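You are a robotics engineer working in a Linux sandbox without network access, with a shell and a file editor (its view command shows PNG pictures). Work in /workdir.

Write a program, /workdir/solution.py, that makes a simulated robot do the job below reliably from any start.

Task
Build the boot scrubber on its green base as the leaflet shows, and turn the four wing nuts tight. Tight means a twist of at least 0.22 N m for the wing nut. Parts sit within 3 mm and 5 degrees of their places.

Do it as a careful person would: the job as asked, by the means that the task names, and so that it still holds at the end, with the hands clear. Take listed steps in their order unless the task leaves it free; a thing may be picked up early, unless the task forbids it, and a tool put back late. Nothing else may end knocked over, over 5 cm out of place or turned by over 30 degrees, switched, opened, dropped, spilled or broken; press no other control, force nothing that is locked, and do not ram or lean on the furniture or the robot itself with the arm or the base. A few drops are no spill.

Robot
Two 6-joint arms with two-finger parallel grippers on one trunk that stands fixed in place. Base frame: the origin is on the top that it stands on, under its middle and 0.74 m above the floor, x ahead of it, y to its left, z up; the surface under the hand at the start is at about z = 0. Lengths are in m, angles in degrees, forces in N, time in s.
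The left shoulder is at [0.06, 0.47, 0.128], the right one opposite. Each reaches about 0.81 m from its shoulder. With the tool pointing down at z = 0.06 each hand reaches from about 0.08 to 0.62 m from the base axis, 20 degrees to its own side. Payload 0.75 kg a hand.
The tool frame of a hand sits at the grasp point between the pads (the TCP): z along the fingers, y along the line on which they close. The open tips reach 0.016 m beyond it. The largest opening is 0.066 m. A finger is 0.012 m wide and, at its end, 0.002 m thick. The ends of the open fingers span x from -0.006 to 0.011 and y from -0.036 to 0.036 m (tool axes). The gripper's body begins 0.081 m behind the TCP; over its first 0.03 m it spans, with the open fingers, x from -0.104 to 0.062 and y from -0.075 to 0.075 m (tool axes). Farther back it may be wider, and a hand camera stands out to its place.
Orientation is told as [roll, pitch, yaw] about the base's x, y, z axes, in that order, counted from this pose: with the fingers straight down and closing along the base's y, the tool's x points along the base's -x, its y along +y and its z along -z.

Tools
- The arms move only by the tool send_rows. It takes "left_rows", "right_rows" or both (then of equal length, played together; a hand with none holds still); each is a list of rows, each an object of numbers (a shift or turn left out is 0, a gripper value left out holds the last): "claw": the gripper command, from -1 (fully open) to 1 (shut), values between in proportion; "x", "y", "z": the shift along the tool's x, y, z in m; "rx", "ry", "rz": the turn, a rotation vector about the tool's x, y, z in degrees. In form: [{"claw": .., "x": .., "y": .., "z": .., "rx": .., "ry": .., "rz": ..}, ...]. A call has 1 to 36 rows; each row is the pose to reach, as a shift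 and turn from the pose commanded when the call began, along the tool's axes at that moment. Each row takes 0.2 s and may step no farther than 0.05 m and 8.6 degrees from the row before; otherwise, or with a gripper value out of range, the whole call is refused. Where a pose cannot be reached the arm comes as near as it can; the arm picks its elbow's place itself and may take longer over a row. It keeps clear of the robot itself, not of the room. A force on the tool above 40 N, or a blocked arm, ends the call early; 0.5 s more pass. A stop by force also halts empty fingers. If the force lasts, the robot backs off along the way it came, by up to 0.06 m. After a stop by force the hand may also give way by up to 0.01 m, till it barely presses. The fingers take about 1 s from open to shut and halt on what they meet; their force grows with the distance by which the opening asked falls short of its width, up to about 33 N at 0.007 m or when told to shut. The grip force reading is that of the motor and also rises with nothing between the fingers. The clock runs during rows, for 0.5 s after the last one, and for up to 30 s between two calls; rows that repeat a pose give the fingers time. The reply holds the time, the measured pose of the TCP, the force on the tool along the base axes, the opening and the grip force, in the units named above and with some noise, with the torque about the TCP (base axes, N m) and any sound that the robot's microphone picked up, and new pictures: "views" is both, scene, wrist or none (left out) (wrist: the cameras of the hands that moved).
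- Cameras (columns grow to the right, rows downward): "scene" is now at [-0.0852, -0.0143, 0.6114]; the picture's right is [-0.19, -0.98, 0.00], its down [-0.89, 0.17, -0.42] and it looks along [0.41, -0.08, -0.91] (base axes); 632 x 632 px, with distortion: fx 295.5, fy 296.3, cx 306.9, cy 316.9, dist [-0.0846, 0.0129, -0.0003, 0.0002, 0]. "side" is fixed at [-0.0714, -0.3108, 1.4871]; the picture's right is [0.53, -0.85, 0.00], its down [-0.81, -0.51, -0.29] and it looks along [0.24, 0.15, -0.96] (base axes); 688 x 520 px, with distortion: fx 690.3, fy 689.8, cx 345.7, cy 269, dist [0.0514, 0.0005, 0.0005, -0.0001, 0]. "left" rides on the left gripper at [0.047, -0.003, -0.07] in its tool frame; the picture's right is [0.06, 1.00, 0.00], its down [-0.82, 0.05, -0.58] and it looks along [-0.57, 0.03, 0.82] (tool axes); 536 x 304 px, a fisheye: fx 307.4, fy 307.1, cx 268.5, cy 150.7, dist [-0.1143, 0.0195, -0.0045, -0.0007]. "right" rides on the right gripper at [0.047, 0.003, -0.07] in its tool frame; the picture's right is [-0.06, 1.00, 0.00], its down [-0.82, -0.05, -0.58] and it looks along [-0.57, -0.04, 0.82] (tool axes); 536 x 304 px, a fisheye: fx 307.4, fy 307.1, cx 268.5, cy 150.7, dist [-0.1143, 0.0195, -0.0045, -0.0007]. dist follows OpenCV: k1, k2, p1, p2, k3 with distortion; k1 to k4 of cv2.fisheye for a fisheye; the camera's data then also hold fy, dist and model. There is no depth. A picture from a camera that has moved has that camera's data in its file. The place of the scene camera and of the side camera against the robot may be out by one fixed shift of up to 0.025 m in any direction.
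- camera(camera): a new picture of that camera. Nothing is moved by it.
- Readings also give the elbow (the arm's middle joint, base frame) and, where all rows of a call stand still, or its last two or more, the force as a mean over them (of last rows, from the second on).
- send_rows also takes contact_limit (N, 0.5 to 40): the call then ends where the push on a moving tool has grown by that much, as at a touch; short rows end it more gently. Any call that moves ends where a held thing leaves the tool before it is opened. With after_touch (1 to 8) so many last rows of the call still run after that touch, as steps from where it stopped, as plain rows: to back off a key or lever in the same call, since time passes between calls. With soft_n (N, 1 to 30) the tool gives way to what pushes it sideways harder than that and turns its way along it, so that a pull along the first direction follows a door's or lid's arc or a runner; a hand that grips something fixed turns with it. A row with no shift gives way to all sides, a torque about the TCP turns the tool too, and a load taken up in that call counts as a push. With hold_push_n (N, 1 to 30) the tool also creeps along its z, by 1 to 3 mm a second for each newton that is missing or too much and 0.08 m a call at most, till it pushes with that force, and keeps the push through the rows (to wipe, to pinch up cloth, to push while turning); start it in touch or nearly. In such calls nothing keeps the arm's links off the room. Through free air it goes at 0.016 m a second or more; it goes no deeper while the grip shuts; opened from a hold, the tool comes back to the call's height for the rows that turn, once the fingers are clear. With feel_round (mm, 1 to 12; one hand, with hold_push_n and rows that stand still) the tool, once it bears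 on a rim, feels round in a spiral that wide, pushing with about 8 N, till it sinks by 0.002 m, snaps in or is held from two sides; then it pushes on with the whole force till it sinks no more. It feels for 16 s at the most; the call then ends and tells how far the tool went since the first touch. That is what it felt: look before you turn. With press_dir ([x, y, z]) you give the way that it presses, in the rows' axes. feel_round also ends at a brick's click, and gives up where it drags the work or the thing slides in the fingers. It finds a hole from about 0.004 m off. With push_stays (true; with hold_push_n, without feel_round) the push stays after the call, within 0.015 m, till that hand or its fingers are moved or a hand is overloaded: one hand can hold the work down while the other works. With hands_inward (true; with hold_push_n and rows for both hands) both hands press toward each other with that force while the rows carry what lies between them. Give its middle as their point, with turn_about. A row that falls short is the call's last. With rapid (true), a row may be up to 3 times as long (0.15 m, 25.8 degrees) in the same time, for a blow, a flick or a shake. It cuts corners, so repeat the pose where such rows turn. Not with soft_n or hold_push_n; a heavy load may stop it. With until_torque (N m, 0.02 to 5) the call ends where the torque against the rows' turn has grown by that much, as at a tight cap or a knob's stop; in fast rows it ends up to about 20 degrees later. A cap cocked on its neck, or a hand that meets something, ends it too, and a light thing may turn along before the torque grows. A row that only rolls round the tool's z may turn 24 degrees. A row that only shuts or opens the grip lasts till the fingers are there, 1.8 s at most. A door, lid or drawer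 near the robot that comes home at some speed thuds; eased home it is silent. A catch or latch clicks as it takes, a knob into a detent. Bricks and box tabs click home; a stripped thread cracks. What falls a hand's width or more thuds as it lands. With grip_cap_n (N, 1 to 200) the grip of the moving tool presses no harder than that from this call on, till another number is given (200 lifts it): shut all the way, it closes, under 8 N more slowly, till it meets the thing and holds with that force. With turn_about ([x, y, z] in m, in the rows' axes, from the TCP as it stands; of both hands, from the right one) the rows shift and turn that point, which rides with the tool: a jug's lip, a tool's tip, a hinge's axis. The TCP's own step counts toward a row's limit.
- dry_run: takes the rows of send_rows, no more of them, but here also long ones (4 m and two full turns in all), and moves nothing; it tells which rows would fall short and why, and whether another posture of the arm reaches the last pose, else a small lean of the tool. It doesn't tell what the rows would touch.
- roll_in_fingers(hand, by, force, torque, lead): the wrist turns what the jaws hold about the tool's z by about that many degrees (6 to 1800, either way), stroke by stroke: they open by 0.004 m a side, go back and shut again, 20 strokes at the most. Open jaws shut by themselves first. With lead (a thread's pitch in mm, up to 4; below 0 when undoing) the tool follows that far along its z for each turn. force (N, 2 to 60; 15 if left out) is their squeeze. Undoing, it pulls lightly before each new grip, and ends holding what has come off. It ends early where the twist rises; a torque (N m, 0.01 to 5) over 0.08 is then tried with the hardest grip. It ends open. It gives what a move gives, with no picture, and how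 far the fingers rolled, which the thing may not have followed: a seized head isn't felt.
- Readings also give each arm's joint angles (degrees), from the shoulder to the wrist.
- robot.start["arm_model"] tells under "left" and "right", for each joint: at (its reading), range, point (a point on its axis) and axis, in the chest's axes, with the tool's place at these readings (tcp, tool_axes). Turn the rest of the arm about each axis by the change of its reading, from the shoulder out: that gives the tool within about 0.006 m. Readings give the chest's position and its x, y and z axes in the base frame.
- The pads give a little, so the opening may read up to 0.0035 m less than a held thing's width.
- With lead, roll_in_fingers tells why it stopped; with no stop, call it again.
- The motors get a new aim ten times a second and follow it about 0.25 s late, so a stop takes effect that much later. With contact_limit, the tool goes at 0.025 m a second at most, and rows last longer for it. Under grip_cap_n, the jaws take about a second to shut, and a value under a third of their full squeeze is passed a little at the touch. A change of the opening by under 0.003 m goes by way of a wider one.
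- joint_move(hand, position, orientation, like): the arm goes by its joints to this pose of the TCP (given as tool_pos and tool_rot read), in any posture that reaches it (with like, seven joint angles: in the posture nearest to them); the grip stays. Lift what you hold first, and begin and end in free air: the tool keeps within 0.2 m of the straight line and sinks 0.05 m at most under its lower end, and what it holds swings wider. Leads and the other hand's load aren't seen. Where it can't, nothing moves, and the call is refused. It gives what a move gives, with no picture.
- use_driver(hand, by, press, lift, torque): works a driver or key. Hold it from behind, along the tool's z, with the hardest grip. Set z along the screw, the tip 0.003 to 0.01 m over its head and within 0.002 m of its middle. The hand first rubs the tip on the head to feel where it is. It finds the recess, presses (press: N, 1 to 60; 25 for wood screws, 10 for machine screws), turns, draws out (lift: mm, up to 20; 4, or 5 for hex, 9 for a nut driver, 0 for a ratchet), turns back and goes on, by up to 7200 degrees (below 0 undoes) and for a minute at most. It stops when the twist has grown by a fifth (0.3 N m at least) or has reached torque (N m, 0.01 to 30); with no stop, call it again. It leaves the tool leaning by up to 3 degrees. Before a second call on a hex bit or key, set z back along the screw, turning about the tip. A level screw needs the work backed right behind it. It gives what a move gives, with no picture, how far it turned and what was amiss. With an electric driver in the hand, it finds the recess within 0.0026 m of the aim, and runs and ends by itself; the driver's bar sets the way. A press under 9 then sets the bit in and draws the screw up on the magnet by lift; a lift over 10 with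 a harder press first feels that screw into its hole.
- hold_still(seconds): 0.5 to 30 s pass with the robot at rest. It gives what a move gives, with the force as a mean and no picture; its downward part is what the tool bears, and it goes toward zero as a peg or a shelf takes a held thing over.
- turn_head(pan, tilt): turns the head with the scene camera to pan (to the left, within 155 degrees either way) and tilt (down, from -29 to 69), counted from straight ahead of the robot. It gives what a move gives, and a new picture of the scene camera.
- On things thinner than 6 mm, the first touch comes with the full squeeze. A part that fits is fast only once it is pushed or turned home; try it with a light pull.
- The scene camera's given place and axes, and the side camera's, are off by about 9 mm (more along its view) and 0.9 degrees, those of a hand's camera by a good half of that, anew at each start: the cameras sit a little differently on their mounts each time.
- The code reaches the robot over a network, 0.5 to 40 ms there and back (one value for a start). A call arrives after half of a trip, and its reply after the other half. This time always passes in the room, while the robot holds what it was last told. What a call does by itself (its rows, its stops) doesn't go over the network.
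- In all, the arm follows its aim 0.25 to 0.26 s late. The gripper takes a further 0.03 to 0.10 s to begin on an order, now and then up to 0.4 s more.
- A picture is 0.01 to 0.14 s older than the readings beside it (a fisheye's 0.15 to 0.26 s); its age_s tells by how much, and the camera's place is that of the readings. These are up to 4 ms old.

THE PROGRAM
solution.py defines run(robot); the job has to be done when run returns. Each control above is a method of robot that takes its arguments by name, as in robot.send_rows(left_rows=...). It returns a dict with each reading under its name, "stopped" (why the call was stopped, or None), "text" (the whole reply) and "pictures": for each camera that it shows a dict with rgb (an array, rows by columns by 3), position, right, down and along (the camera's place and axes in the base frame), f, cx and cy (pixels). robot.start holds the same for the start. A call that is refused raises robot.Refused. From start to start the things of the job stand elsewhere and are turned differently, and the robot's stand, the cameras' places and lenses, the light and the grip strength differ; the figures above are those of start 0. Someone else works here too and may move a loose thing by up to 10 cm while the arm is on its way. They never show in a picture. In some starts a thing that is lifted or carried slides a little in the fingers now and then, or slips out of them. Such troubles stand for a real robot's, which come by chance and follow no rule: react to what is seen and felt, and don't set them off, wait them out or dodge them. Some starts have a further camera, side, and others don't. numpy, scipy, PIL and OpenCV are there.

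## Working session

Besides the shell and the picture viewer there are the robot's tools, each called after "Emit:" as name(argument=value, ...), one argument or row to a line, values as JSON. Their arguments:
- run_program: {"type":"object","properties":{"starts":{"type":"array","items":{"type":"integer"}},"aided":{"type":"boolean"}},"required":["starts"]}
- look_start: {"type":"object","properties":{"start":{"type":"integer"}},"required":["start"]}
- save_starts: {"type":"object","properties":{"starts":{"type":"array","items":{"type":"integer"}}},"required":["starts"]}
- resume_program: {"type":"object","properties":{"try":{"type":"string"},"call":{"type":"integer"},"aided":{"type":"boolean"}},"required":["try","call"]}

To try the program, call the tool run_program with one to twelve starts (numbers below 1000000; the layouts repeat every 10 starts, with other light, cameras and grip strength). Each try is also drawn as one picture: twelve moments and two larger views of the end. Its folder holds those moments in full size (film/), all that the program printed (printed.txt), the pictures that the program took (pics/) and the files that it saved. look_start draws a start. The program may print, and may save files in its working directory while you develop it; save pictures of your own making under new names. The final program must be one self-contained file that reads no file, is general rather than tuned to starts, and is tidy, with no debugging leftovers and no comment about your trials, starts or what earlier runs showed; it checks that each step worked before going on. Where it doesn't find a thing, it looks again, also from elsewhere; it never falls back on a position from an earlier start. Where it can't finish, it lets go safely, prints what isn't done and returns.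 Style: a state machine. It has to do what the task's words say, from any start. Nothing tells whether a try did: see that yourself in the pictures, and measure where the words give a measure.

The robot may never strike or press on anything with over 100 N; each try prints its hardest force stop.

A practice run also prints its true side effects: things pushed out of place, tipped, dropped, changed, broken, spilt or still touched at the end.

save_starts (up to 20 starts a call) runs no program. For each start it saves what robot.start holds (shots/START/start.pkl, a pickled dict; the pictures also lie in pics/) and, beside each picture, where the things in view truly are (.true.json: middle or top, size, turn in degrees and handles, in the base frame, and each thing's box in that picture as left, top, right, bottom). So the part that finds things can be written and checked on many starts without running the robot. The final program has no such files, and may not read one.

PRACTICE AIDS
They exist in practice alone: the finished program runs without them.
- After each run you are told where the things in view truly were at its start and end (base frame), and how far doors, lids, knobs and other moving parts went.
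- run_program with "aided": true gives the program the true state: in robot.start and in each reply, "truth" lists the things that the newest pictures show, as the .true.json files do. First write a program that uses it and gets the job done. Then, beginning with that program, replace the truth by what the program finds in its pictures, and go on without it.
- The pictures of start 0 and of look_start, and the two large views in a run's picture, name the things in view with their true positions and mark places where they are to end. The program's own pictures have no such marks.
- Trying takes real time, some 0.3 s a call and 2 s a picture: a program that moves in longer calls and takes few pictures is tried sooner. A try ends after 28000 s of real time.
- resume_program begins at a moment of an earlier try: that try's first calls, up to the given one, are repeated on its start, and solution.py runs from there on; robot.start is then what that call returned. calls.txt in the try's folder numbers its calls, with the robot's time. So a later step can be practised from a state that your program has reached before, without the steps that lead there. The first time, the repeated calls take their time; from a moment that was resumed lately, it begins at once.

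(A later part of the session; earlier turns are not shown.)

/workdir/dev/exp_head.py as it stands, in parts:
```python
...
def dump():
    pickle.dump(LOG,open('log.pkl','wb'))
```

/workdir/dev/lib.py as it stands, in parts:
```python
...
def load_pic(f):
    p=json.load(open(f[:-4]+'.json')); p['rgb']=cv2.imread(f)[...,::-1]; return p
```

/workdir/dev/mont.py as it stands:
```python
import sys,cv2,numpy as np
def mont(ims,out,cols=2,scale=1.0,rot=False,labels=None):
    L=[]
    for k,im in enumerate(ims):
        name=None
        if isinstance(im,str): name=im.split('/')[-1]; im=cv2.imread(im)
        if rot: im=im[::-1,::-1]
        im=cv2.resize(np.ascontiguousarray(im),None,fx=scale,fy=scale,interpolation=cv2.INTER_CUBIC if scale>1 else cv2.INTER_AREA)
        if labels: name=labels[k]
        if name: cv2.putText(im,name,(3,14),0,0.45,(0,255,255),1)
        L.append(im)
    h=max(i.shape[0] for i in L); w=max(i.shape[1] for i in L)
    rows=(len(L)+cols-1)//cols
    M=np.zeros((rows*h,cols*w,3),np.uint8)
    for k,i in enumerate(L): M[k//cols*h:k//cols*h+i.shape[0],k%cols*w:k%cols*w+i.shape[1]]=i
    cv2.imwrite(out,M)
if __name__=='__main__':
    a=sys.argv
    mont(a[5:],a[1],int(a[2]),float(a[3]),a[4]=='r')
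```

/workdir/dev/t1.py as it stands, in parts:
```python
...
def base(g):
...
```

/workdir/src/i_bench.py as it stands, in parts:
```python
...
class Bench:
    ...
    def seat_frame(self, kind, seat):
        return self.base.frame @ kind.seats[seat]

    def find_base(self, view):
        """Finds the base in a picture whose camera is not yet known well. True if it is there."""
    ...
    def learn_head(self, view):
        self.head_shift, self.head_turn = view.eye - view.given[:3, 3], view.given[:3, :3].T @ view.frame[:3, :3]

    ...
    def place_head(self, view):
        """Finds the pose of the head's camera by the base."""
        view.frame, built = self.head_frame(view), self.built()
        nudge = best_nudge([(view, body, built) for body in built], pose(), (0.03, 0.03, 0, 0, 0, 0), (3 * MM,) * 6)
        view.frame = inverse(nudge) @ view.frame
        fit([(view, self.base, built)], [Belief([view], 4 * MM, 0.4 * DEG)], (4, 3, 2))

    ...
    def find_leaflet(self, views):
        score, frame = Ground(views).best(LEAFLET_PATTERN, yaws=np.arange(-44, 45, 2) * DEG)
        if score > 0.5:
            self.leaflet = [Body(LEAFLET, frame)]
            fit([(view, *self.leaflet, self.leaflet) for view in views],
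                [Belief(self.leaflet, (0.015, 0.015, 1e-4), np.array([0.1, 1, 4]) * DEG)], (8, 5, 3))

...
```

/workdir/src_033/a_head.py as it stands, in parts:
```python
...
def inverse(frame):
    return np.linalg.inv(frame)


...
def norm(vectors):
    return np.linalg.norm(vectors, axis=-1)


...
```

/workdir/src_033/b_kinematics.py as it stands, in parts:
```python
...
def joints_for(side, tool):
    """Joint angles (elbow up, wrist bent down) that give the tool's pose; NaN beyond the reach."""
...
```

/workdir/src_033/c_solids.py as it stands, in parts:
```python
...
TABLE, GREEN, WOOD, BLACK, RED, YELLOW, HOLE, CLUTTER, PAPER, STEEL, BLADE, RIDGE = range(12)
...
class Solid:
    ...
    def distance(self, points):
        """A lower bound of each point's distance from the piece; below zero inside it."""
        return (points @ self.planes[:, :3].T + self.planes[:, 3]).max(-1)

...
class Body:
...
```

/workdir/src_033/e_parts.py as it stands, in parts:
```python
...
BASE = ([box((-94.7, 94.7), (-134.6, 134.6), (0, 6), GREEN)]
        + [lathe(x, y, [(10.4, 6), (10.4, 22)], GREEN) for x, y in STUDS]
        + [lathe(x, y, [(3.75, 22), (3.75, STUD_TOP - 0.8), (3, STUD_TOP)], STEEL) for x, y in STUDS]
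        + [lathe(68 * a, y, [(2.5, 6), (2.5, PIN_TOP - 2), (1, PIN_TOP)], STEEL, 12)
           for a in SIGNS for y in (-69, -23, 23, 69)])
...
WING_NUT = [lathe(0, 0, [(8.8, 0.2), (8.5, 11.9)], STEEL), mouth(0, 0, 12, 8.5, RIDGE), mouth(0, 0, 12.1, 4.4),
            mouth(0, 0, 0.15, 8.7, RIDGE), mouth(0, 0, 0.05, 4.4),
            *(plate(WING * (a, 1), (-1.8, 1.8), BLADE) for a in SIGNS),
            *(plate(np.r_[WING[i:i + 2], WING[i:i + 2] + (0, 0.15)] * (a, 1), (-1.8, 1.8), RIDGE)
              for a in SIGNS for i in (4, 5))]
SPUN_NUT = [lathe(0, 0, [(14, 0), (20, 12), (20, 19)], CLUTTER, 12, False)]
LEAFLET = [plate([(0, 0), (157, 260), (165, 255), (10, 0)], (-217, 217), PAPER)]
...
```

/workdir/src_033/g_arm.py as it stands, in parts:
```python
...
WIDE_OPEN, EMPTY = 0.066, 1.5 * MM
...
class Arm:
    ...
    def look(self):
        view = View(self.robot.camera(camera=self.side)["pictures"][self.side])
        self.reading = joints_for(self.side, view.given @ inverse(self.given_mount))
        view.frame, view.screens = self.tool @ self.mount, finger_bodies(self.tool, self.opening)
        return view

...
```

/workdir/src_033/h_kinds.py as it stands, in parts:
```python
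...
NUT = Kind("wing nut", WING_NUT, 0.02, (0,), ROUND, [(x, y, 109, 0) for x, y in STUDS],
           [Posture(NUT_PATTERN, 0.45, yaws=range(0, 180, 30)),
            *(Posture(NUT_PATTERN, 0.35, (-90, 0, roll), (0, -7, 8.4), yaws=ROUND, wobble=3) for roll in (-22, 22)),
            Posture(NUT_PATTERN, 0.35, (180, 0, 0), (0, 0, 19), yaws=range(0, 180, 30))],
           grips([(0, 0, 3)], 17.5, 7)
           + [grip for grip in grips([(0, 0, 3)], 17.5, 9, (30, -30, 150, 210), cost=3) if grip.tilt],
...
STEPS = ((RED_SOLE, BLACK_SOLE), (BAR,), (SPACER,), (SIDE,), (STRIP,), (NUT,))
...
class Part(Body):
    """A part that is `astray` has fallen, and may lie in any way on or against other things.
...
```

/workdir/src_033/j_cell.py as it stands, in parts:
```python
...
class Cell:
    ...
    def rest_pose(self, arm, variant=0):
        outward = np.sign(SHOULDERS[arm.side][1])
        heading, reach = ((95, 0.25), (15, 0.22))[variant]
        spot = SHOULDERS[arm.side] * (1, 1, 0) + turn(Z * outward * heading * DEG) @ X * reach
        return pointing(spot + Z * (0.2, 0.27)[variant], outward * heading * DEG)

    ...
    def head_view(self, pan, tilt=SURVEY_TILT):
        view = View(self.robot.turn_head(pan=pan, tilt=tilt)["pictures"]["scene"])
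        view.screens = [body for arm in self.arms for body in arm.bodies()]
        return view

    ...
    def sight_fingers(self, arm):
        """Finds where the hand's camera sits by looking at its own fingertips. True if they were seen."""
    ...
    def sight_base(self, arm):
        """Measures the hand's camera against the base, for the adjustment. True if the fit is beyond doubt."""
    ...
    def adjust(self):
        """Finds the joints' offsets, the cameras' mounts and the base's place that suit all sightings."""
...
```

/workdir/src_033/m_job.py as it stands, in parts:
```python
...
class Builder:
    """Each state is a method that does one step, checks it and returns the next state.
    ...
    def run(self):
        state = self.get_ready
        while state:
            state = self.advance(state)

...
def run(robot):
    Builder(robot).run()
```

```bash
cd /workdir; cat src/j_cell.py; sed -n 1075,1095p runs/033_start102/calls.txt | tr '\n' ';'
```

```text
# ---------------------------------------------------------------- both arms and the head at the bench

SIDE_PANS, SURVEY_TILT = (-38, 38), 55
SLIP = 10 * DEG
PATCHES = np.array(list(itertools.product((0.16, 0.36, 0.56), np.arange(-0.6, 0.61, 0.2), [0.0])))
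REGION = [lathe(0, 0, [(115, 0), (115, 20)], WOOD, 8)]


def pointing(position, heading, tilt=0.0):
    """A tool pose whose camera looks toward the heading, with the fingers leaning that way by the tilt."""
    return pose(position, turn(Z * heading) @ turn(-Y * tilt) @ DOWN)


def backed_off(tool, distance=0.055):
    return tool @ pose(-Z * distance)


def rocked(tool, angle):
    """The pose turned about the line between the fingertips, as a held part may turn."""
    return tool @ pose(PAD, turn(Y * angle)) @ pose(-PAD)


def whitener(covariance, shift, tilt):
    """Weights for a measured pose, with the least doubt that its covariance does not show."""
    return np.linalg.inv(np.linalg.cholesky(covariance + np.diag(np.repeat([shift, tilt], 3) ** 2)))


class Cell:
    def __init__(self, robot):
        self.robot, self.bench = robot, Bench()
        self.arms = [Arm(robot, side) for side in SHOULDERS]
        self.held, self.patches = {}, []

    def other(self, arm):
        return self.arms[arm is self.arms[0]]

    def moving_bodies(self, arm, joints, opening=None):
        bodies = arm.bodies(joints, opening)[3:]
        if arm in self.held:
            part, in_hand = self.held[arm]
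            tool = tool_pose(arm.side, joints)
            bodies += [Body(part.solids, rocked(tool, slip) @ in_hand) for slip in (-SLIP, SLIP)]
        return bodies

    def obstacles(self, arm, without=None):
        """What the arm has to keep clear of. The table lies no higher than the part that is to be taken."""
        level = 0 if without is None else min(without.corners()[:, 2].min(), 0)
        without = self.held[arm][0] if arm in self.held else without
        return self.bench.bodies(without) + ROOM + [Body(TABLE_TOP, pose(Z * level))] + arm.bodies()[:1]

    def lift_off(self, arm):
        """Lifts the held part off the table, and away from an arm's foot if it lies close to one."""
        part, in_hand = self.held[arm]
        lifted = arm.leaned(raised(backed_off(arm.tool, 0.05), 0.015))
        away = np.concatenate([part.corners() - shoulder for shoulder in SHOULDERS.values()]) * (1, 1, 0)
        away = away[norm(away).argmin()]
        slanting = pose(unit(away) * 0.035) @ lifted
        if norm(away) < 0.135 and arm.reaches(slanting):
            crowd = Crowd(self.bench.bodies(part))
            if all(crowd.clearance([Body(part.solids, tool @ in_hand), *finger_bodies(tool, arm.opening)]) > 2 * MM
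                   for tool in between(arm.tool, slanting, (0.2, 0.4, 0.6, 0.8))):
                lifted = slanting
        return arm.glide(lifted, 0.06)

    def route(self, arm, goal, opening=None):
        """Waypoints to the goal's joints that keep clear of everything, or None."""
        fixed, other = Crowd(self.obstacles(arm)), Crowd(self.other(arm).bodies())

        def room(joints):
            bodies = self.moving_bodies(arm, joints, opening)
            return min(fixed.clearance(bodies, 0.012), other.clearance(bodies, 0.03) - 0.018)

        def clear(start, end):
            fractions = np.linspace(0, 1, int(abs(end - start)[:3].max() / (3 * DEG)
                                              + abs(end - start)[3:].max() / (20 * DEG)) + 3)[1:]
            return all(room(start + (end - start) * fraction) >= least for fraction in fractions)

        def lifted(joints, height, reach):
            tool = tool_pose(arm.side, joints)
            outward = (tool[:3, 3] - SHOULDERS[arm.side]) * (1, 1, 0)
            spot = SHOULDERS[arm.side] * (1, 1, 0) + unit(outward) * min(norm(outward), reach)
            joints = joints_for(arm.side, pose(spot + Z * max(height, tool[2, 3]), tool[:3, :3]))
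            return np.clip(joints - arm.offsets, LOWEST, HIGHEST) + arm.offsets

        def ways_up(end):
            """Clear ways up from an end; if need be, the whole arm is first raised and turned aside."""
            for first in [[]] + [[end + np.array([waist, -12, 0, 0, 0, 0]) * DEG] for waist in (0, 8, -8)]:
                for height, reach in ((0.22, 0.5), (0.27, 0.4), (0.27, 0.28)):
                    way = first + [lifted([end, *first][-1], height, reach)]
                    if not np.isnan(way).any() and all(map(clear, [end] + way, way)):
                        yield way

        for wanted in (0.011, 0.005) if not np.isnan(goal).any() else ():
            least = min(wanted, room(arm.joints) - MM, max(room(goal) - MM, 2 * MM))
            if room(goal) < least:
                break
            if clear(arm.joints, goal):
                return [goal]
            for up, down in itertools.product(*(itertools.islice(ways_up(end), 3) for end in (arm.joints, goal))):
                if clear(up[-1], down[-1]):
                    return up + down[::-1] + [goal]
        return None

    def travel(self, arm, tool, opening=None):
        goal = joints_for(arm.side, tool)
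        if not arm.reaches(tool, 0):
            raise Setback("a pose is out of reach")
        route = self.route(arm, goal, opening)
        if route is None and not self.is_parked(self.other(arm)):
            self.park(self.other(arm))
            route = self.route(arm, goal, opening)
        if route is None:
            raise Setback("no clear way for the %s arm" % arm.side)
        if arm.swing(route, opening=opening):
            raise Setback("the %s arm was stopped on its way" % arm.side)

    def rest_pose(self, arm, variant=0):
        outward = np.sign(SHOULDERS[arm.side][1])
        heading, reach = ((95, 0.25), (15, 0.22))[variant]
        spot = SHOULDERS[arm.side] * (1, 1, 0) + turn(Z * outward * heading * DEG) @ X * reach
        return pointing(spot + Z * (0.2, 0.27)[variant], outward * heading * DEG)

    def is_parked(self, arm, variant=0):
        return norm(arm.tool[:3, 3] - self.rest_pose(arm, variant)[:3, 3]) < 0.04

    def park(self, arm, variant=0):
        if not self.is_parked(arm, variant):
            route = self.route(arm, joints_for(arm.side, self.rest_pose(arm, variant)))
            if route is None or arm.swing(route):
                raise Setback("the %s arm cannot get out of the way" % arm.side)

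    def head_view(self, pan, tilt=SURVEY_TILT):
        view = View(self.robot.turn_head(pan=pan, tilt=tilt)["pictures"]["scene"])
        view.screens = [body for arm in self.arms for body in arm.bodies()]
        return view

    def lose(self, arm):
        """Notes that the held part is left where it is: it may have fallen there, and lie in any way."""
        part, in_hand = self.held.pop(arm)
        part.frame, part.astray, arm.load = flattened(arm.tool @ in_hand), True, 0.0
        self.bench.upset.add(part.kind)

    def withdraw(self, arm):
        """Loosens the fingers unless they carry a part, and raises the hand out of whatever it is near."""
        if arm in self.held and (arm.opening < EMPTY or not arm.shut):
            self.lose(arm)
        if arm not in self.held and arm.opening < WIDE_OPEN - 0.012:
            arm.set_opening(arm.opening + 0.008)
        for _ in range(9):
            if Crowd(self.obstacles(arm)).clearance(self.moving_bodies(arm, arm.joints)) > 0.015:
                break
            ways = (raised(arm.tool, 0.02), backed_off(arm.tool, 0.02), arm.leaned(raised(arm.tool, 0.02)))
            way = next(filter(arm.reaches, ways), None)
            if way is None:
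                break
            before = arm.tool
            arm.glide(way, 0.03, free=False, contact_limit=22)
            if arm in self.held and norm(gap(arm.tool, before)[:3]) < 0.01:
                self.lose(arm)
                arm.set_opening(arm.opening + 0.008)

    def follow_base(self, variant, least=0.0):
        """Parks the arms and finds the base anew with the head. Returns the picture."""
        for arm in self.arms:
            self.park(arm, variant)
        view = self.head_view(0)
        if not any(self.bench.track_base(view, reach, least) for reach in (0.06, 0.15)):
            raise Setback("the base is lost")
        return view

    def survey(self, variant=0):
        """Looks over the whole table with the head."""
        views = [self.follow_base(variant, 4 * MM)] + [self.head_view(pan) for pan in SIDE_PANS]
        for view in views:
            self.bench.place_head(view)
        if not self.bench.leaflet:
            self.bench.find_leaflet(views)
        self.bench.take_stock(views)

    def arms_near(self, point):
        return sorted(self.arms, key=lambda arm: norm(SHOULDERS[arm.side] - point))

    def views_around(self, spot):
        """Up to four pictures of a place, from different sides."""
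        region, views, tried = Body(REGION, pose(spot * (1, 1, 0))), [], []
        for arm in np.repeat(self.arms_near(spot), 2):
            self.park(self.other(arm))
            if self.go_and_see(arm, region, [region], (0.3, 0.36, 0.44), (48, 62, 76), tried=tried, apart=0.6):
                views.append(arm.look())
                views[-1].screens += self.other(arm).bodies() + arm.bodies()[:1]
                tried.append(arm.tool)
        return views

    def comb_table(self, kinds):
        """Goes on looking over the table, patch by patch, with the hands' cameras till a part of the kinds shows."""
        self.patches = self.patches or sorted(PATCHES, key=lambda patch: -norm(patch - self.bench.base.frame[:3, 3]))
        while self.patches and not any(map(self.bench.loose, kinds)):
            patch = self.patches.pop()
            arm = self.arms_near(patch)[0]
            crowd = Crowd(self.obstacles(arm))
            tools = [tool for tool in self.viewpoints(arm, patch, (0.3, 0.36), (75, 60, 45), range(-90, 91, 30), 25 * DEG)
                     if crowd.clearance(self.moving_bodies(arm, joints_for(arm.side, tool), WIDE_OPEN), 0.04) >= 0.04]
            if tools:
                try:
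                    self.travel(arm, tools[len(tools) // 6], WIDE_OPEN)
                except Setback:
                    continue
                view = arm.look()
                view.screens += self.other(arm).bodies() + arm.bodies()[:1]
                self.bench.take_stock([view], whole_table=False)

    def viewpoints(self, arm, target, distances, elevations, headings, sight=27 * DEG):
        """Reachable tool poses whose camera sees the target; headings count from the arm's own."""
        outward = target - SHOULDERS[arm.side]
        for distance, elevation, heading in itertools.product(distances, elevations, headings):
            tool = pointing((0, 0, 0), np.arctan2(outward[1], outward[0]) + heading * DEG,
                            (90 - elevation) * DEG - sight)
            tool[:3, 3] = target - carry(tool, arm.mount[:3, 3] + distance * (turn(-Y * sight) @ Z))
            if arm.reaches(tool, 7 * DEG):
                yield tool

    def go_and_see(self, arm, body, scene, distances, elevations, keep_off=(), then=None, also=np.zeros((0, 3)),
                   tried=(), apart=0.35):
        """Takes the hand's camera to where it sees as much of the body's outline as it can."""
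        corners = np.r_[body.corners(), also]
        target = (corners.min(0) + corners.max(0)) / 2
        tools = [tool for sight in (18, 31)
                 for tool in self.viewpoints(arm, target, distances, elevations, range(-120, 121, 24), sight * DEG)]
        promises = []
        for tool in tools + [arm.tool]:
            view = arm.imagine(tool)
            pixels = view.project(corners)
            fresh = all(norm(unit(view.eye - target) - unit(carry(old, arm.mount[:3, 3]) - target)) > apart
                        for old in tried)
            if fresh and view.shows(pixels, 14).all():
                delay = arm.effort(tool) + (0 if then is None else arm.effort(tool, joints_for(arm.side, then)))
                promises.append((np.sqrt(norm(np.ptp(pixels, axis=0))) * np.exp(-delay / 30), tool))
        fixed, moving = Crowd(self.obstacles(arm)), Crowd(keep_off)
        merits = []
        for promise, tool in sorted(promises, key=lambda pair: -pair[0]):
            bodies = self.moving_bodies(arm, joints_for(arm.side, tool), WIDE_OPEN)
            if min(moving.clearance(bodies, 0.035) - 0.015, fixed.clearance(bodies, 0.02)) > 0.019:
                edges = Edges(arm.imagine(tool), body, scene, 8)
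                merits.append((promise * (edges.weight.sum() / edges.whole) ** 2, tool))
                if len(merits) >= 16:
                    break
        for _, tool in sorted(merits, key=lambda pair: -pair[0])[:3]:
            if arm.effort(tool) < 0.01 and arm.opening > WIDE_OPEN - 3 * MM:
                return True
            route = self.route(arm, joints_for(arm.side, tool), WIDE_OPEN)
            if route is not None:
                return not arm.swing(route, opening=WIDE_OPEN)
        return False

    def sight_fingers(self, arm):
        """Finds where the hand's camera sits by looking at its own fingertips. True if they were seen."""
        sightings = []
        for opening in (0.008, 0.036, WIDE_OPEN):
            arm.send([arm.aim] * 3, opening)
            view = arm.look()
            view.frame, view.screens = arm.given_mount, []
            tips = finger_bodies(pose(), arm.opening, FINGER_TIPS)
            sightings += [(view, tip, tips) for tip in tips]
        nudge = best_nudge(sightings, view.frame, (0.012, 0.012, 0.018, 0, 0, 0), (0.7 * MM, 0.7 * MM, 2 * MM, 1, 1, 1))
        belief = Belief([view for view, _, _ in sightings[::2]], np.array([4, 4, 8]) * MM, 0.45 * DEG)
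        belief.apply(gap(inverse(nudge @ view.frame) @ view.frame, pose()))
        if share(fit(sightings, [belief], (7, 5, 4, 3, 2, 2))) < 0.35:
            return False
        arm.mount = view.frame
        arm.finger_sighting = view.frame, whitener(belief.covariance, 0.15 * MM, 0.05 * DEG)
        return True

    def sight_base(self, arm):
        """Measures the hand's camera against the base, for the adjustment. True if the fit is beyond doubt."""
        base, view = self.bench.base, arm.look()
        starts = [view.frame]
        yaws = yaw_of(base.frame) + np.arange(-16, 17, 1) * DEG
        score, frame = Ground([view], base.frame[:3, 3], 0.35).best(BASE_PATTERN, FEET, yaws=yaws)
        if score > 0.3:
            starts.insert(len(arm.base_sightings) >= 2, base.frame @ inverse(frame) @ view.frame)
        steps = [np.zeros(6), *np.r_[np.eye(6), -np.eye(6)] * np.repeat([0.02, 4 * DEG], 3)]
        best = (0.0, None)
        for step, start in itertools.product(steps, starts):
            view.frame = nudged(base.frame, step) @ inverse(base.frame) @ start
            view.screens = finger_bodies(view.frame @ inverse(arm.mount), arm.opening)
            belief = Belief([view] + view.screens, 0.03, 5 * DEG)
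            support = share(fit([(view, base, self.bench.bodies())], [belief], (14, 10, 6, 4, 3, 2)))
            if support > best[0]:
                weights = whitener(belief.covariance, 0.3 * MM, 0.05 * DEG)
                best = support, (arm.reading, inverse(base.frame) @ view.frame, weights)
            if support > 0.8:
                break
        if best[0] > 0.7:
            arm.base_sightings.append(best[1])
        return best[0] > 0.7

    def adjust(self):
        """Finds the joints' offsets, the cameras' mounts and the base's place that suit all sightings."""
        base = self.bench.base
        guess = np.r_[base.frame[:2, 3], FEET, yaw_of(base.frame)]

        def misfit(values):
            terms = [(values[:4] - guess) / (0.03, 0.03, 0.7 * MM, 3 * DEG)]
            for arm, (offsets, shift) in zip(self.arms, values[4:].reshape(2, 2, 6)):
                mount, weights = arm.finger_sighting
                terms += [offsets / (np.repeat([1.5, 4.5], 3) * DEG), weights @ shift]
                for reading, seen, weights in arm.base_sightings:
                    camera = tool_pose(arm.side, reading + offsets) @ mount @ nudged(pose(), shift)
                    terms.append(weights @ gap(inverse(flat_pose(*values[:4]) @ seen) @ camera, pose()))
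            return np.concatenate(terms)

        start = np.r_[guess, np.concatenate([np.r_[arm.calibration, np.zeros(6)] for arm in self.arms])]
        best = least_squares(misfit, start, x_scale=MM, max_nfev=6)
        best = least_squares(misfit, best.x, x_scale=MM, max_nfev=6, loss="soft_l1", f_scale=2)
        moved = flat_pose(*best.x[:4]) @ inverse(base.frame)
        for body in self.bench.bodies():
            body.frame = moved @ body.frame
        for arm, (offsets, shift) in zip(self.arms, best.x[4:].reshape(2, 2, 6)):
            arm.calibration, arm.mount = offsets, arm.finger_sighting[0] @ nudged(pose(), shift)
        return np.sqrt(np.mean(best.fun ** 2))

    def calibrate(self, arm, wanted=5):
        """Looks at the base from postures that differ as much as they can."""
        target, arm.base_sightings = self.bench.base.frame[:3, 3] + Z * 0.04, []
        crowd = Crowd(self.obstacles(arm))
        tools = [tool for tool in self.viewpoints(arm, target, (0.29, 0.35), (48, 62, 76), range(-120, 121, 20))
                 if crowd.clearance(self.moving_bodies(arm, joints_for(arm.side, tool)), 0.05) >= 0.05]
        postures = np.array([joints_for(arm.side, tool) for tool in tools]) * (2, 2, 2, 1, 1, 0.6)
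        novelty = -norm(postures - postures.mean(0))
        for attempt in range(min(len(tools), 2 * wanted)):
            choice = novelty.argmax()
            distance = norm(postures - postures[choice])
            novelty = np.minimum(novelty, distance) if attempt else distance
            try:
                self.travel(arm, tools[choice])
            except Setback:
                continue
            if self.sight_base(arm):
                self.adjust()
            if len(arm.base_sightings) >= wanted:
                break
        self.park(arm)
        return len(arm.base_sightings) >= 3


1075 2564.8 s send_rows;1076 2569.3 s send_rows;1077 2569.3 s camera;1078 2573.7 s send_rows;1079 2573.7 s camera;1080 2574.5 s joint_move;1081 2582.2 s send_rows;1082 2583.7 s send_rows;1083 2591.6 s send_rows;1084 2595.1 s send_rows;1085 2595.1 s camera;1086 2600.5 s send_rows;1087 2600.5 s camera;1088 2614.3 s send_rows;1089 2618.3 s send_rows;1090 2619.3 s turn_head;1091 2621.9 s turn_head;1092 2623.8 s turn_head;1093 2632.2 s send_rows;1094 2636.3 s send_rows;1095 2636.3 s camera;
```

```bash
cd /workdir; cat src/g_arm.py; grep -n "WING_NUT\|NUT_PATTERN\|def on_table" -A4 src/e_parts.py src/f_search.py | head -70
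```

```text
# ---------------------------------------------------------------- driving one arm

WIDE_OPEN, EMPTY = 0.066, 1.5 * MM
PAD = np.array([3.6, 0, 16]) * MM
FRICTION = np.array([0.26, 0, 0, 0.15, 0.1, 0.15]) * DEG
SAG_PER_TORQUE, FRICTION_PER_SAG = 0.155 * DEG, 0.64
JOINT_SIGNS = {"left": np.array([-1, 1, 1, -1, 1, -1]), "right": np.ones(6)}


class Setback(Exception):
    """A step did not work out; the state machine decides how to go on."""


def check_reach(path):
    if np.isnan(path).any():
        raise Setback("a pose is out of reach")


def between(start, end, fractions):
    step = gap(end, start)
    return [nudged(start, step * fraction) for fraction in fractions]


def eased(count):
    """Fractions of a way that start and end gently."""
    return (1 - np.cos(np.linspace(0, np.pi, int(np.ceil(count * np.pi / 2)) + 2)[1:])) / 2


class Arm:
    """Knows where an arm truly is, and brings it to a pose in spite of its soft joints."""

    def __init__(self, robot, side):
        self.robot, self.side = robot, side
        self.lens = View(robot.start["pictures"][side])
        self.given_mount = inverse(read_pose(robot.start, side)) @ self.lens.given
        self.mount, self.calibration, self.correction = self.given_mount, np.zeros(6), np.zeros(6)
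        self.finger_sighting, self.base_sightings = None, []
        self.load, self.trim = 0.0, np.zeros((2, 6))
        self.shut = False
        self.note(robot.start)
        self.lose_aim()

    def note(self, reply):
        self.reply, self.opening = reply, reply[self.side + "_opening"]
        self.reading = joints_for(self.side, read_pose(reply, self.side))

    def lose_aim(self):
        """After a stop the commanded pose is only known roughly."""
        self.aim, self.aim_age = self.reading + self.lag_band(self.reading).mean(0), np.inf

    def correct(self, tool=None):
        """Takes the hand to be at the pose where it was seen; with none, goes by the calibration alone."""
        self.correction = 0 if tool is None else joints_for(self.side, tool) - self.reading - self.calibration

    @property
    def offsets(self):
        return self.calibration + self.correction

    @property
    def joints(self):
        return self.reading + self.offsets

    @property
    def tool(self):
        return tool_pose(self.side, self.joints)

    def effort(self, tool, start=None):
        """Roughly the seconds that the way to a pose takes."""
        change = abs(joints_for(self.side, tool) - (self.joints if start is None else start))
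        return (change / DEG / (20, 20, 20, 30, 30, 30)).max()

    def bodies(self, joints=None, opening=None):
        return arm_bodies(self.side, self.joints if joints is None else joints,
                          self.opening if opening is None else opening)

    def reaches(self, tool, margin=2 * DEG):
        reading = joints_for(self.side, tool) - self.offsets
        return bool(((reading > LOWEST + margin) & (reading < HIGHEST - margin)).all())

    def leaned(self, tool):
        """The pose, leaned about the fingertips as little as it takes to be within easy reach."""
        tip = carry(tool, PAD)
        axis = np.cross(unit((tip - SHOULDERS[self.side]) * (1, 1, 0)), Z)
        for angle in np.arange(0, 8, 0.25) * DEG:
            result = pose(tip, turn(axis * angle)) @ pose(-tip) @ tool
            if joints_for(self.side, result)[2] - self.offsets[2] > 33 * DEG:
                break
        return result

    def look(self):
        view = View(self.robot.camera(camera=self.side)["pictures"][self.side])
        self.reading = joints_for(self.side, view.given @ inverse(self.given_mount))
        view.frame, view.screens = self.tool @ self.mount, finger_bodies(self.tool, self.opening)
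        return view

    def imagine(self, tool):
        """The camera as it would stand with the open hand at a pose; its picture is not to be used."""
        self.lens.frame, self.lens.screens = tool @ self.mount, finger_bodies(tool, WIDE_OPEN)
        return self.lens

    def lag_band(self, joints):
        """By how much the command has to lead a joint that moves down (first row) or up."""
        links = link_poses(self.side, joints)
        outward = links[0][:3, 0]
        elbow, wrist, tool = ((links[i][:3, 3] - SHOULDERS[self.side]) @ outward for i in (2, 4, 6))
        moments = 0.86 * wrist + (0.41 + self.load) * tool + np.array([0.81, -1.27 - self.load]) * elbow
        sag = np.r_[0, -SAG_PER_TORQUE * 9.81 * moments, 0, 0, 0]
        friction = FRICTION + FRICTION_PER_SAG * abs(sag)
        return sag + np.outer(SIGNS, friction) + self.trim

    def send(self, aims, opening=None, **options):
        """Sends commanded joint angles as rows. Returns why the call was stopped, if it was."""
        back = inverse(tool_pose(self.side, self.aim))
        rows = []
        for aim in aims:
            step = (gap(back @ tool_pose(self.side, aim), pose()) / (1, 1, 1, DEG, DEG, DEG)).round(6)
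            rows.append(dict(zip(("x", "y", "z", "rx", "ry", "rz"), map(float, step))))
        if opening is not None:
            rows[0]["claw"] = float(np.clip(1 - 2 * opening / WIDE_OPEN, -1, 1))
            self.shut = opening == 0
        self.note(self.robot.send_rows(**{self.side + "_rows": rows}, **options))
        self.aim, self.aim_age = aims[-1], self.aim_age + 1
        if "left the tool" in (self.reply["stopped"] or ""):
            self.shut = False
        if self.reply["stopped"] or any("out of reach" in key for key in self.reply):
            self.lose_aim()
        return self.reply["stopped"]

    def play(self, path, opening=None, free=True, **options):
        """Follows true joint angles. A move through free air also teaches how the joints lag."""
        check_reach(path)
        last, (low, high) = self.reading, self.lag_band(self.reading)
        slack = np.clip((self.aim - last - low) / np.maximum(high - low, 1e-4), 0, 1)
        aims, speed = [self.aim], 3 if options.get("rapid") else 1
        for joints in np.array(path) - self.offsets:
            slack = np.clip(slack + (joints - last) / (0.12 * DEG), 0, 1)
            low, high = self.lag_band(joints)
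            aim, last = joints + low + slack * (high - low), joints
            aims += list(np.linspace(aims[-1], aim, int(self.stride(aims[-1], aim) / speed) + 2)[1:])
        for first in range(1, len(aims), 36):
            if self.aim is not aims[first - 1]:
                return "out of reach"
            if self.send(aims[first:first + 36], opening, **options):
                return self.reply["stopped"]
        if free:
            short = np.clip(last - self.reading, -0.5 * DEG, 0.5 * DEG)
            gain = 0.35 + 0.08 * np.array([slack < 0.2, slack > 0.8])
            self.trim = np.clip(0.95 * self.trim + gain * short, -0.8 * DEG, 0.8 * DEG)
        return None

    def stride(self, start, end):
        """The length of a move, in the longest rows that the robot takes."""
        rates = np.array([jacobian(self.side, joints) @ (end - start) for joints in np.linspace(start, end, 3)])
        return max(norm(rates[:, :3]).max() / 0.047, norm(rates[:, 3:]).max() / (8.2 * DEG))

    def glide(self, tool, speed=0.1, **options):
        """Moves in a straight line."""
        if self.aim_age == np.inf and options.get("free", True):
            self.renew_aim()
        step = gap(tool, self.tool)
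        count = max(norm(step[:3]) / (0.2 * speed), norm(step[3:]) / (6.5 * DEG))
        poses = between(self.tool, tool, eased(count)) + [tool]
        return self.play([joints_for(self.side, frame) for frame in poses], **options)

    def swing(self, waypoints, **options):
        """Moves through free air by the joints."""
        check_reach(waypoints)
        if self.aim_age > 8:
            self.renew_aim()
        path = [self.joints]
        for joints in waypoints:
            start = path[-1]
            path += [start + (joints - start) * fraction for fraction in eased(1.13 * self.stride(start, joints))]
        return self.play(path[1:] + path[-1:], **options)

    def renew_aim(self):
        """Rows count from the commanded pose, of which one slowly loses track; this tells it anew."""
        frame = tool_pose(self.side, self.aim)
        angles = Rotation.from_matrix(frame[:3, :3] @ DOWN).as_euler("xyz", degrees=True)
        like = np.insert(self.aim * JOINT_SIGNS[self.side] / DEG, 2, 0)
        with contextlib.suppress(self.robot.Refused):
            self.note(self.robot.joint_move(hand=self.side, position=frame[:3, 3].tolist(),
                                            orientation=angles.tolist(), like=like.tolist()))
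            self.aim_age = np.inf if self.reply["stopped"] else 0

    def miss(self, tool, points):
        return norm((carry(tool, points) - carry(self.tool, points)) * (1, 1, 0.4)).max()

    def settle(self, tool, points, tolerance, tries=4):
        """Corrects the pose till the given points of the tool's frame are near enough to their places."""
        for _ in range(tries):
            if self.miss(tool, points) < tolerance or self.glide(tool, 0.01, contact_limit=15):
                break
        return self.miss(tool, points)

    def set_opening(self, opening):
        self.send([self.aim], opening)
        return self.opening


src/e_parts.py:26:WING_NUT = [lathe(0, 0, [(8.8, 0.2), (8.5, 11.9)], STEEL), mouth(0, 0, 12, 8.5, RIDGE), mouth(0, 0, 12.1, 4.4),
src/e_parts.py-27-            mouth(0, 0, 0.15, 8.7, RIDGE), mouth(0, 0, 0.05, 4.4),
src/e_parts.py-28-            *(plate(WING * (a, 1), (-1.8, 1.8), BLADE) for a in SIGNS),
src/e_parts.py-29-            *(plate(np.r_[WING[i:i + 2], WING[i:i + 2] + (0, 0.15)] * (a, 1), (-1.8, 1.8), RIDGE)
src/e_parts.py-30-              for a in SIGNS for i in (4, 5))]
--
src/f_search.py:209:NUT_PATTERN = Pattern([(RIDGE, 0.7, (-5, 5), (-5, 5), 8), (BLADE, 0.15, (11, 17), (0, 0), 14),
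src/f_search.py-210-                       (BLADE, 0.15, (-17, -11), (0, 0), 14), *surround(30, 30, 0.8, 8)], 4, np.pi)
src/f_search.py-211-LEAFLET_PATTERN = Pattern([(PAPER, 0.1, (6, 10), (-4, 4), 12)]
src/f_search.py-212-                          + [(PAPER, 0.3, (0.6 * z,) * 2, (-205, 205), z) for z in (12, 130, 250)], 20)
src/f_search.py-213-
```

Emit:
save_starts(
  starts=[102,96],
)

```text
shots/102: start.pkl, pics/000_scene.true.json, pics/000_right.true.json, pics/000_left.true.json, pics/000_side.true.json
shots/96: start.pkl, pics/000_scene.true.json, pics/000_right.true.json, pics/000_left.true.json, pics/000_side.true.json
```

```bash
cd /workdir; cat src/f_search.py | sed -n 1,175p; sed -n 15,31p src/e_parts.py; ls runs/033_start102/pics | grep png | sort -n | head -32 | tr '\n' ' '; ls runs/033_start96/pics | grep png | sort -n | head -32 | tr '\n' ' '
```

```text
# ---------------------------------------------------------------- finding things by their colours

REWARDS = np.zeros((12, 12), np.float32)
REWARDS[:, TABLE] = -1
REWARDS[np.diag_indices(12)] = 1
REWARDS[TABLE] = np.where(np.arange(12) == TABLE, 0, -1)
REWARDS[TABLE, CLUTTER] = REWARDS[CLUTTER] = 0
REWARDS[STEEL, (PAPER, GREEN)] = 0.5
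REWARDS[BLADE, (TABLE, PAPER, STEEL)] = (0, 0.7, 1)
REWARDS[RIDGE, (STEEL, PAPER, GREEN, BLACK)] = (1, 0.5, 0.5, 0.4)
REWARDS[PAPER, STEEL] = -1


class Pattern:
    """Points inside a shape, level by level, with the material that a camera should see there."""

    def __init__(self, slices, spacing, period=2 * np.pi):
        """A slice is (material, share of the score, x span, y span, z), in mm."""
        self.groups = []
        for material, share, xs, ys, z in slices:
            axes = [np.linspace(*span, max(2, round(abs(span[1] - span[0]) / spacing) + 1)) for span in (xs, ys)]
            points = np.array(list(itertools.product(*axes))) * MM
            self.groups.append((material, share / len(points), points, z * MM))
        self.anchor = self.groups[0][2].mean(0)
        radius = max(norm(points).max() for _, _, points, _ in self.groups)
        self.yaw_step, self.period = min(5 * MM / radius, 20 * DEG), period


class Ground:
    """The pictures' labels laid out flat over a patch of the table, at any height."""

    def __init__(self, views, centre=(0.375, 0.0), half=(0.5, 0.9), cell=4 * MM):
        self.views, self.cell, self.labels = views, cell, [view.labels.copy() for view in views]
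        self.corner = np.asarray(centre, float)[:2] - half
        self.shape = tuple(np.round(2 * np.broadcast_to(half, 2) / cell).astype(int))
        self.cells = self.corner + cell * np.indices(self.shape).reshape(2, -1).T
        self.pixels = {}
        for view, labels in zip(views, self.labels):
            labels[view.silhouette(view.screens, 4)] = CLUTTER

    def explain(self, bodies, grow=2):
        """Takes known things out of the search."""
        for view, labels in zip(self.views, self.labels):
            labels[view.silhouette(bodies, grow)] = CLUTTER

    def crop_to_table(self):
        """Takes the wall and the floor out of the search."""
        for labels in self.labels:
            _, patches, stats, _ = cv2.connectedComponentsWithStats(
                cv2.erode((labels == TABLE).astype(np.uint8), np.ones((3, 3), np.uint8)))
            pixels = np.argwhere((stats[:, cv2.CC_STAT_AREA] > 1500)[patches] & (patches > 0))[:, ::-1]
            inside = np.zeros_like(labels)
            if len(pixels):
                cv2.fillConvexPoly(inside, cv2.convexHull(pixels.astype(np.int32)), 1)
            labels[cv2.erode(inside, np.ones((5, 5), np.uint8)) == 0] = CLUTTER

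    def layer(self, height):
        height = round(height, 3)
        if height not in self.pixels:
            points = np.c_[self.cells, np.full(len(self.cells), height)]
            index, best, first = np.full(len(points), -1, np.int32), np.full(len(points), 0.4), 0
            for view in self.views:
                pixels, central = view.project(points), unit(points - view.eye) @ view.frame[:3, 2]
                better = view.shows(pixels) & (central > best)
                index[better] = first + np.round(pixels[better]) @ (1, view.rgb.shape[1])
                best[better], first = central[better], first + view.labels.size
            self.pixels[height] = index
        return np.concatenate([labels.ravel() for labels in self.labels] + [[CLUTTER]])[self.pixels[height]]

    def hides(self, point):
        """Whether the pictures cannot show what lies at the point."""
        return self.layer(8 * MM)[norm(self.cells - point[:2]).argmin()] == CLUTTER

    def best(self, pattern, level=0.0, allowed=on_table, yaws=None):
        """The best score and pose of a pattern that rests at the given level.

        The middle of the pattern's first slice has to lie on its own colour, at an allowed place."""
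        rewards = [REWARDS[material][self.layer(level + z)] * share for material, share, _, z in pattern.groups]
        anchor = pattern.anchor
        seeds = np.flatnonzero((rewards[0] > 0) & allowed(self.cells))
        seeds = seeds[::len(seeds) // 1500 + 1]
        if yaws is None:
            yaws = np.arange(0, pattern.period, pattern.yaw_step)
        best = (-1.0, None)
        for yaw in yaws if len(seeds) else ():
            spin = turn(Z * yaw)[:2, :2]
            score = 0
            for reward, (_, _, points, _) in zip(rewards, pattern.groups):
                steps = np.round((points - anchor) @ spin.T / self.cell).astype(int) @ (self.shape[1], 1)
                score = score + reward.take(seeds[:, None] + steps, mode="clip").sum(1)
            if score.max() > best[0]:
                middle = self.cells[seeds[score > score.max() - 0.01]]
                middle = middle[norm(middle - self.cells[seeds[score.argmax()]]) < 15 * MM].mean(0)
                best = (score.max(), flat_pose(*(middle - spin @ anchor), level, yaw))
        return best


def agreement(view, body, scene):
    """How well the picture's colours suit the body where it should show: from -1 to 1."""
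    pixels = np.argwhere(view.silhouette([body]) & ~view.silhouette(view.screens, 3))[:, ::-1]
    pixels = pixels[::len(pixels) // 700 + 1]
    pixels = pixels[view.shows(pixels)]
    if len(pixels) < 10:
        return 0.0
    rays = view.rays(pixels)
    depth, material = cast([body], view.eye, rays)
    visible = np.isfinite(depth) & (depth <= cast(scene, view.eye, rays)[0])
    return REWARDS[material, view.labels[pixels[:, 1], pixels[:, 0]]][visible].sum() / (visible.sum() + 1)


def skin(solids, count, random):
    """Points spread evenly over the outside of a shape, with their normals and materials."""
    solids = [solid for solid in solids if solid.material not in (HOLE, RIDGE)]
    corners = Body(solids, pose()).corners()
    points = random.uniform(corners.min(0) - MM, corners.max(0) + MM, (60 * count, 3))
    distances = np.array([solid.distance(points) for solid in solids])
    chosen = np.flatnonzero(abs(distances.min(0) - 0.5 * MM) < 0.5 * MM)[:count]
    owners = [solids[index] for index in distances.argmin(0)[chosen]]
    normals = [solid.planes[(solid.planes @ np.r_[point, 1]).argmax(), :3] for solid, point in zip(owners, points[chosen])]
    return points[chosen], np.array(normals), np.array([solid.material for solid in owners])


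class Traces:
    """What pictures from several sides show that the known things do not explain, but a missing shape may."""

    def __init__(self, views, scene, solids):
        self.views, self.depths, self.gains, self.random = views, [], [], np.random.default_rng(0)
        self.points, self.normals, self.materials = skin(solids, 160, self.random)
        self.middle = self.points.mean(0)
        matches = np.maximum(REWARDS, np.eye(12, dtype=np.float32))
        for view in views:
            pixels = np.indices(view.labels.shape)[::-1].reshape(2, -1).T
            depth, expected = cast(scene + view.screens, view.eye, view.rays(pixels))
            fitting, explained = matches[:, view.labels.ravel()], matches[expected, view.labels.ravel()]
            gains = fitting - explained + 0.25 * (1 - fitting) * (1 - explained)
            self.gains.append(gains * ((expected != CLUTTER) & view.shows(pixels)))
            self.depths.append(depth)

    def gain(self, points, materials, normals=None):
        """How much better the pictures are explained by the materials at the points, on average."""
        total = 0
        for view, depth, gains in zip(self.views, self.depths, self.gains):
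            pixels, toward = view.project(points), view.eye - points
            index = np.where(view.shows(pixels), np.round(pixels) @ (1, view.rgb.shape[1]), 0).astype(int)
            facing = 1 if normals is None else 4 * np.maximum((normals * unit(toward)).sum(-1), 0)
            total = total + gains[materials, index] * facing * (norm(toward) < depth[index] + 3 * MM)
        return total / len(self.views)

    def scores(self, places, spins):
        turned = spins.as_matrix().transpose(0, 2, 1)
        points = (self.points - self.middle) @ turned + places[:, None]
        return self.gain(points, self.materials, self.normals @ turned).mean(1)

    def score(self, frame):
        return self.scores(carry(frame, [self.middle]), Rotation.from_matrix([frame[:3, :3]]))[0]

    def best_poses(self, centre, radius):
        """The poses, turned in any way, at which the shape explains most, best first."""
        random, variance = self.random, self.points.var(0)
        levers = np.maximum(np.sqrt(variance.sum() - variance), 0.015)
        spots = random.uniform((-radius, -radius, 0), (radius, radius, 0.13), (60000, 3)) + centre * (1, 1, 0)
        promise = np.max([self.gain(spots, material) for material in set(self.materials)], 0).clip(0.01) ** 4
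        places = spots[random.choice(len(spots), 6000, p=promise / promise.sum())]
        spins = Rotation.from_quat(random.normal(size=(len(places), 4)))
        score = np.concatenate([self.scores(places[i:i + 1000], spins[i:i + 1000]) for i in range(0, len(places), 1000)])
        for count, stride in zip(np.geomspace(100, 12, 30).astype(int), np.geomspace(0.012, MM, 30)):
            kept = np.argsort(-score)[:count].repeat(14)
            steps = stride * random.normal(size=(len(kept), 6)) * (random.random((len(kept), 6)) < 0.5)
            steps[::14] = 0
            places = places[kept] + spins[kept].apply(steps[:, :3])
            spins = spins[kept] * Rotation.from_rotvec(steps[:, 3:] / levers)
            score = self.scores(places, spins)
            best = score.reshape(-1, 14).argmax(1) + np.arange(count) * 14
            places, spins, score = places[best], spins[best], score[best]
        return [pose(places[i], spins[i].as_matrix()) @ pose(-self.middle) for i in np.argsort(-score)]
            *(mouth(68 * a, 0, 16, 3.3) for a in SIGNS)]


SCRAPER_BAR = [box((-128, 128), (-13, 13), (0, 4), STEEL), box((-91, 91), (10, 13), (4, 31.9), BLADE),
               box((-91, 91), (10, 13), (31.9, 32), RIDGE), *(mouth(112 * a, 0, 4, 4.4, RIDGE) for a in SIGNS)]
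SIDE_BRUSH = [box((-85, 85), (-17, 17), (0, 40), WOOD), box((-50, 50), (17, 46), (4, 36), YELLOW, False),
              *(mouth(68 * a, 0, 40, 4.4) for a in SIGNS)]
COVER_STRIP = [box((-85, 85), (-14, 14), (0, 8), GREEN), *(mouth(68 * a, 0, 8, 4.4) for a in SIGNS)]
RACK = [box((38 * a, 52 * a), (-22, 22), (0, RACK_TOP - 3), CLUTTER, False) for a in SIGNS]
SPACER_TUBE = [lathe(0, 0, [(10.9, 0), (10.9, 35)], BLACK, 24), *(mouth(0, 0, z, 4.5) for z in (0, 35))]
WING = np.array([(8, 2), (15, 5.5), (19.5, 14), (19.3, 17), (17.3, 19), (13.5, 17.7), (8, 11.5)])
WING_NUT = [lathe(0, 0, [(8.8, 0.2), (8.5, 11.9)], STEEL), mouth(0, 0, 12, 8.5, RIDGE), mouth(0, 0, 12.1, 4.4),
            mouth(0, 0, 0.15, 8.7, RIDGE), mouth(0, 0, 0.05, 4.4),
            *(plate(WING * (a, 1), (-1.8, 1.8), BLADE) for a in SIGNS),
            *(plate(np.r_[WING[i:i + 2], WING[i:i + 2] + (0, 0.15)] * (a, 1), (-1.8, 1.8), RIDGE)
              for a in SIGNS for i in (4, 5))]
SPUN_NUT = [lathe(0, 0, [(14, 0), (20, 12), (20, 19)], CLUTTER, 12, False)]
000_left.png 000_right.png 000_scene.png 000_side.png 007_left.png 009_left.png 011_left.png 018_right.png 020_right.png 023_right.png 024_scene.png 025_scene.png 026_scene.png 031_left.png 033_left.png 036_left.png 040_left.png 043_left.png 050_right.png 053_right.png 057_right.png 061_right.png 063_right.png 066_scene.png 067_scene.png 068_scene.png 072_left.png 074_left.png 087_scene.png 091_left.png 093_left.png 099_right.png 000_left.png 000_right.png 000_scene.png 000_side.png 006_left.png 008_left.png 011_left.png 018_right.png 020_right.png 022_right.png 023_scene.png 024_scene.png 025_scene.png 029_left.png 031_left.png 034_left.png 039_left.png 042_left.png 050_right.png 052_right.png 055_right.png 058_right.png 060_right.png 064_scene.png 065_scene.png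 066_scene.png 069_left.png 071_left.png 084_left.png 085_right.png 088_left.png 089_right.png 
```

```bash
cd /workdir/dev; cat > fin.py <<'E'
"""replay of a final-build run's calibration from its pictures"""
from rec import *
def files_of(run):
    return sorted((f for f in glob.glob('/workdir/runs/%s/pics/*.png'%run) if not os.path.basename(f).startswith('000')),key=lambda f:int(os.path.basename(f).split('_')[0]))
def file_n(run,n): return glob.glob('/workdir/runs/%s/pics/%03d_*.png'%(run,n))[0]
class Tape(FakeRobot):
    def __init__(self,start): self.start=start; self.queue=[]
    def camera(self,camera):
        f=self.queue.pop(0); assert camera in f,(camera,f); return {'pictures':{camera:load_pic(f)}}
    def turn_head(self,**k): return self.camera('scene')
def ready(run):
    start=pickle.load(open('/workdir/shots/%s/start.pkl'%run.split('start')[1],'rb')); R=Tape(start); b=Builder(R); B=b.bench; C=b.cell
    cache='/tmp/ready_%s.pkl'%run
    if os.path.exists(cache):
        S=pickle.load(open(cache,'rb'))
        for a,s in zip(b.arms,S['arms']): a.calibration,a.mount=s; a.reading=joints_for(a.side,C.rest_pose(a))
        B.base=Body(BASE,S['base']); B.leaflet=[Body(LEAFLET,f) for f in S['leaf']]; B.head_shift,B.head_turn=S['head']; return b
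    R.queue=files_of(run)
    for a in b.arms:
        a.send=lambda aims,opening=None,a=a,**k: setattr(a,'opening',opening)
        print(C.sight_fingers(a)); del a.send
    views=[C.head_view(0) for _ in range(3)]
    B.find_base(views[0]); seen=inverse(B.base.frame)@views[0].frame; B.learn_head(views[0])
    for v in views[1:]: B.place_head(v)
    B.find_leaflet(views)
    for a in b.arms:
        while a.side in R.queue[0]:
            if C.sight_base(a): C.adjust()
        a.reading=joints_for(a.side,C.rest_pose(a))
    print(C.adjust()); views[0].frame=B.base.frame@seen; B.learn_head(views[0])
    pickle.dump(dict(arms=[(a.calibration,a.mount) for a in b.arms],base=B.base.frame,leaf=[l.frame for l in B.leaflet],head=(B.head_shift,B.head_turn)),open(cache,'wb'))
    return b
def build_up(b,nuts=()):
    B=b.bench
    for step in STEPS:
        for kind in step:
            for i in range(len(kind.seats)):
                if kind is NUT and i not in nuts: continue
                p=Part(kind,B.seat_frame(kind,i)); p.seat=i; B.parts.append(p)
                if kind is NUT: p.solids=SPUN_NUT
def shot(b,run,n,opening=WIDE_OPEN):
    f=file_n(run,n); side=f[:-4].split('_')[-1]; b.cell.robot.queue=[f]
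    if side=='scene':
        for a in b.arms: a.reading=joints_for(a.side,b.cell.rest_pose(a))
        return b.cell.head_view(0)
    a=b.arms[side=='right']; a.opening=opening; v=a.look(); return v
if __name__=='__main__':
    b=ready(sys.argv[1]); print(b.bench.base.frame)
E
(python3 fin.py 033_start102 > /tmp/o1 2>&1 &  python3 fin.py 033_start96 > /tmp/o2 2>&1; wait); cat /tmp/o1 /tmp/o2; cat > t91.py <<'E'
from lib import *
from scipy.spatial import ConvexHull
P=np.concatenate([s.corners for s in WING_NUT if s.material not in (HOLE,RIDGE)])
H=ConvexHull(P); rng=np.random.default_rng(0)
Q=rng.uniform(P.min(0),P.max(0),(400000,3)); d=np.min([s.distance(Q) for s in WING_NUT if s.material not in (HOLE,RIDGE)],0); I=Q[(d<=0)&(norm(Q[:,:2])>0.004)]
com=I.mean(0); print(com*1e3)
seen=[]
for eq in H.equations:
    n=eq[:3]; 
    if any(n@s>0.999 for s in seen): continue
    seen.append(n); h=-(eq[:3]@com+eq[3]); foot=com+n*h
    if (H.equations[:,:3]@foot+H.equations[:,3]).max()<1e-6: print('up in part frame',-n,'com height %.1f'%(h*1e3),'origin height %.1f'%(-eq[3]*1e3))
E
python3 t91.py
```

```text
True
True
0.752176838236134
[[ 1.     0.001  0.     0.307]
 [-0.001  1.     0.    -0.049]
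 [ 0.     0.     1.     0.002]
 [ 0.     0.     0.     1.   ]]
True
True
0.7076961994614452
[[ 1.    -0.001  0.     0.316]
 [ 0.001  1.     0.     0.15 ]
 [ 0.     0.     1.     0.003]
 [ 0.     0.     0.     1.   ]]
[-0.042 -0.009  7.415]
up in part frame [-0.    -0.723 -0.691] com height 9.3 origin height 14.4
up in part frame [ 0.     0.723 -0.691] com height 9.3 origin height 14.4
up in part frame [ 0.195  0.98  -0.025] com height 8.5 origin height 8.7
up in part frame [-0.195  0.98  -0.025] com height 8.5 origin height 8.7
up in part frame [-0.195 -0.98  -0.025] com height 8.5 origin height 8.7
up in part frame [-0. -0. -1.] com height 11.6 origin height 19.0
up in part frame [-0. -0.  1.] com height 7.2 origin height -0.2
up in part frame [ 0.195 -0.98  -0.025] com height 8.5 origin height 8.7
```

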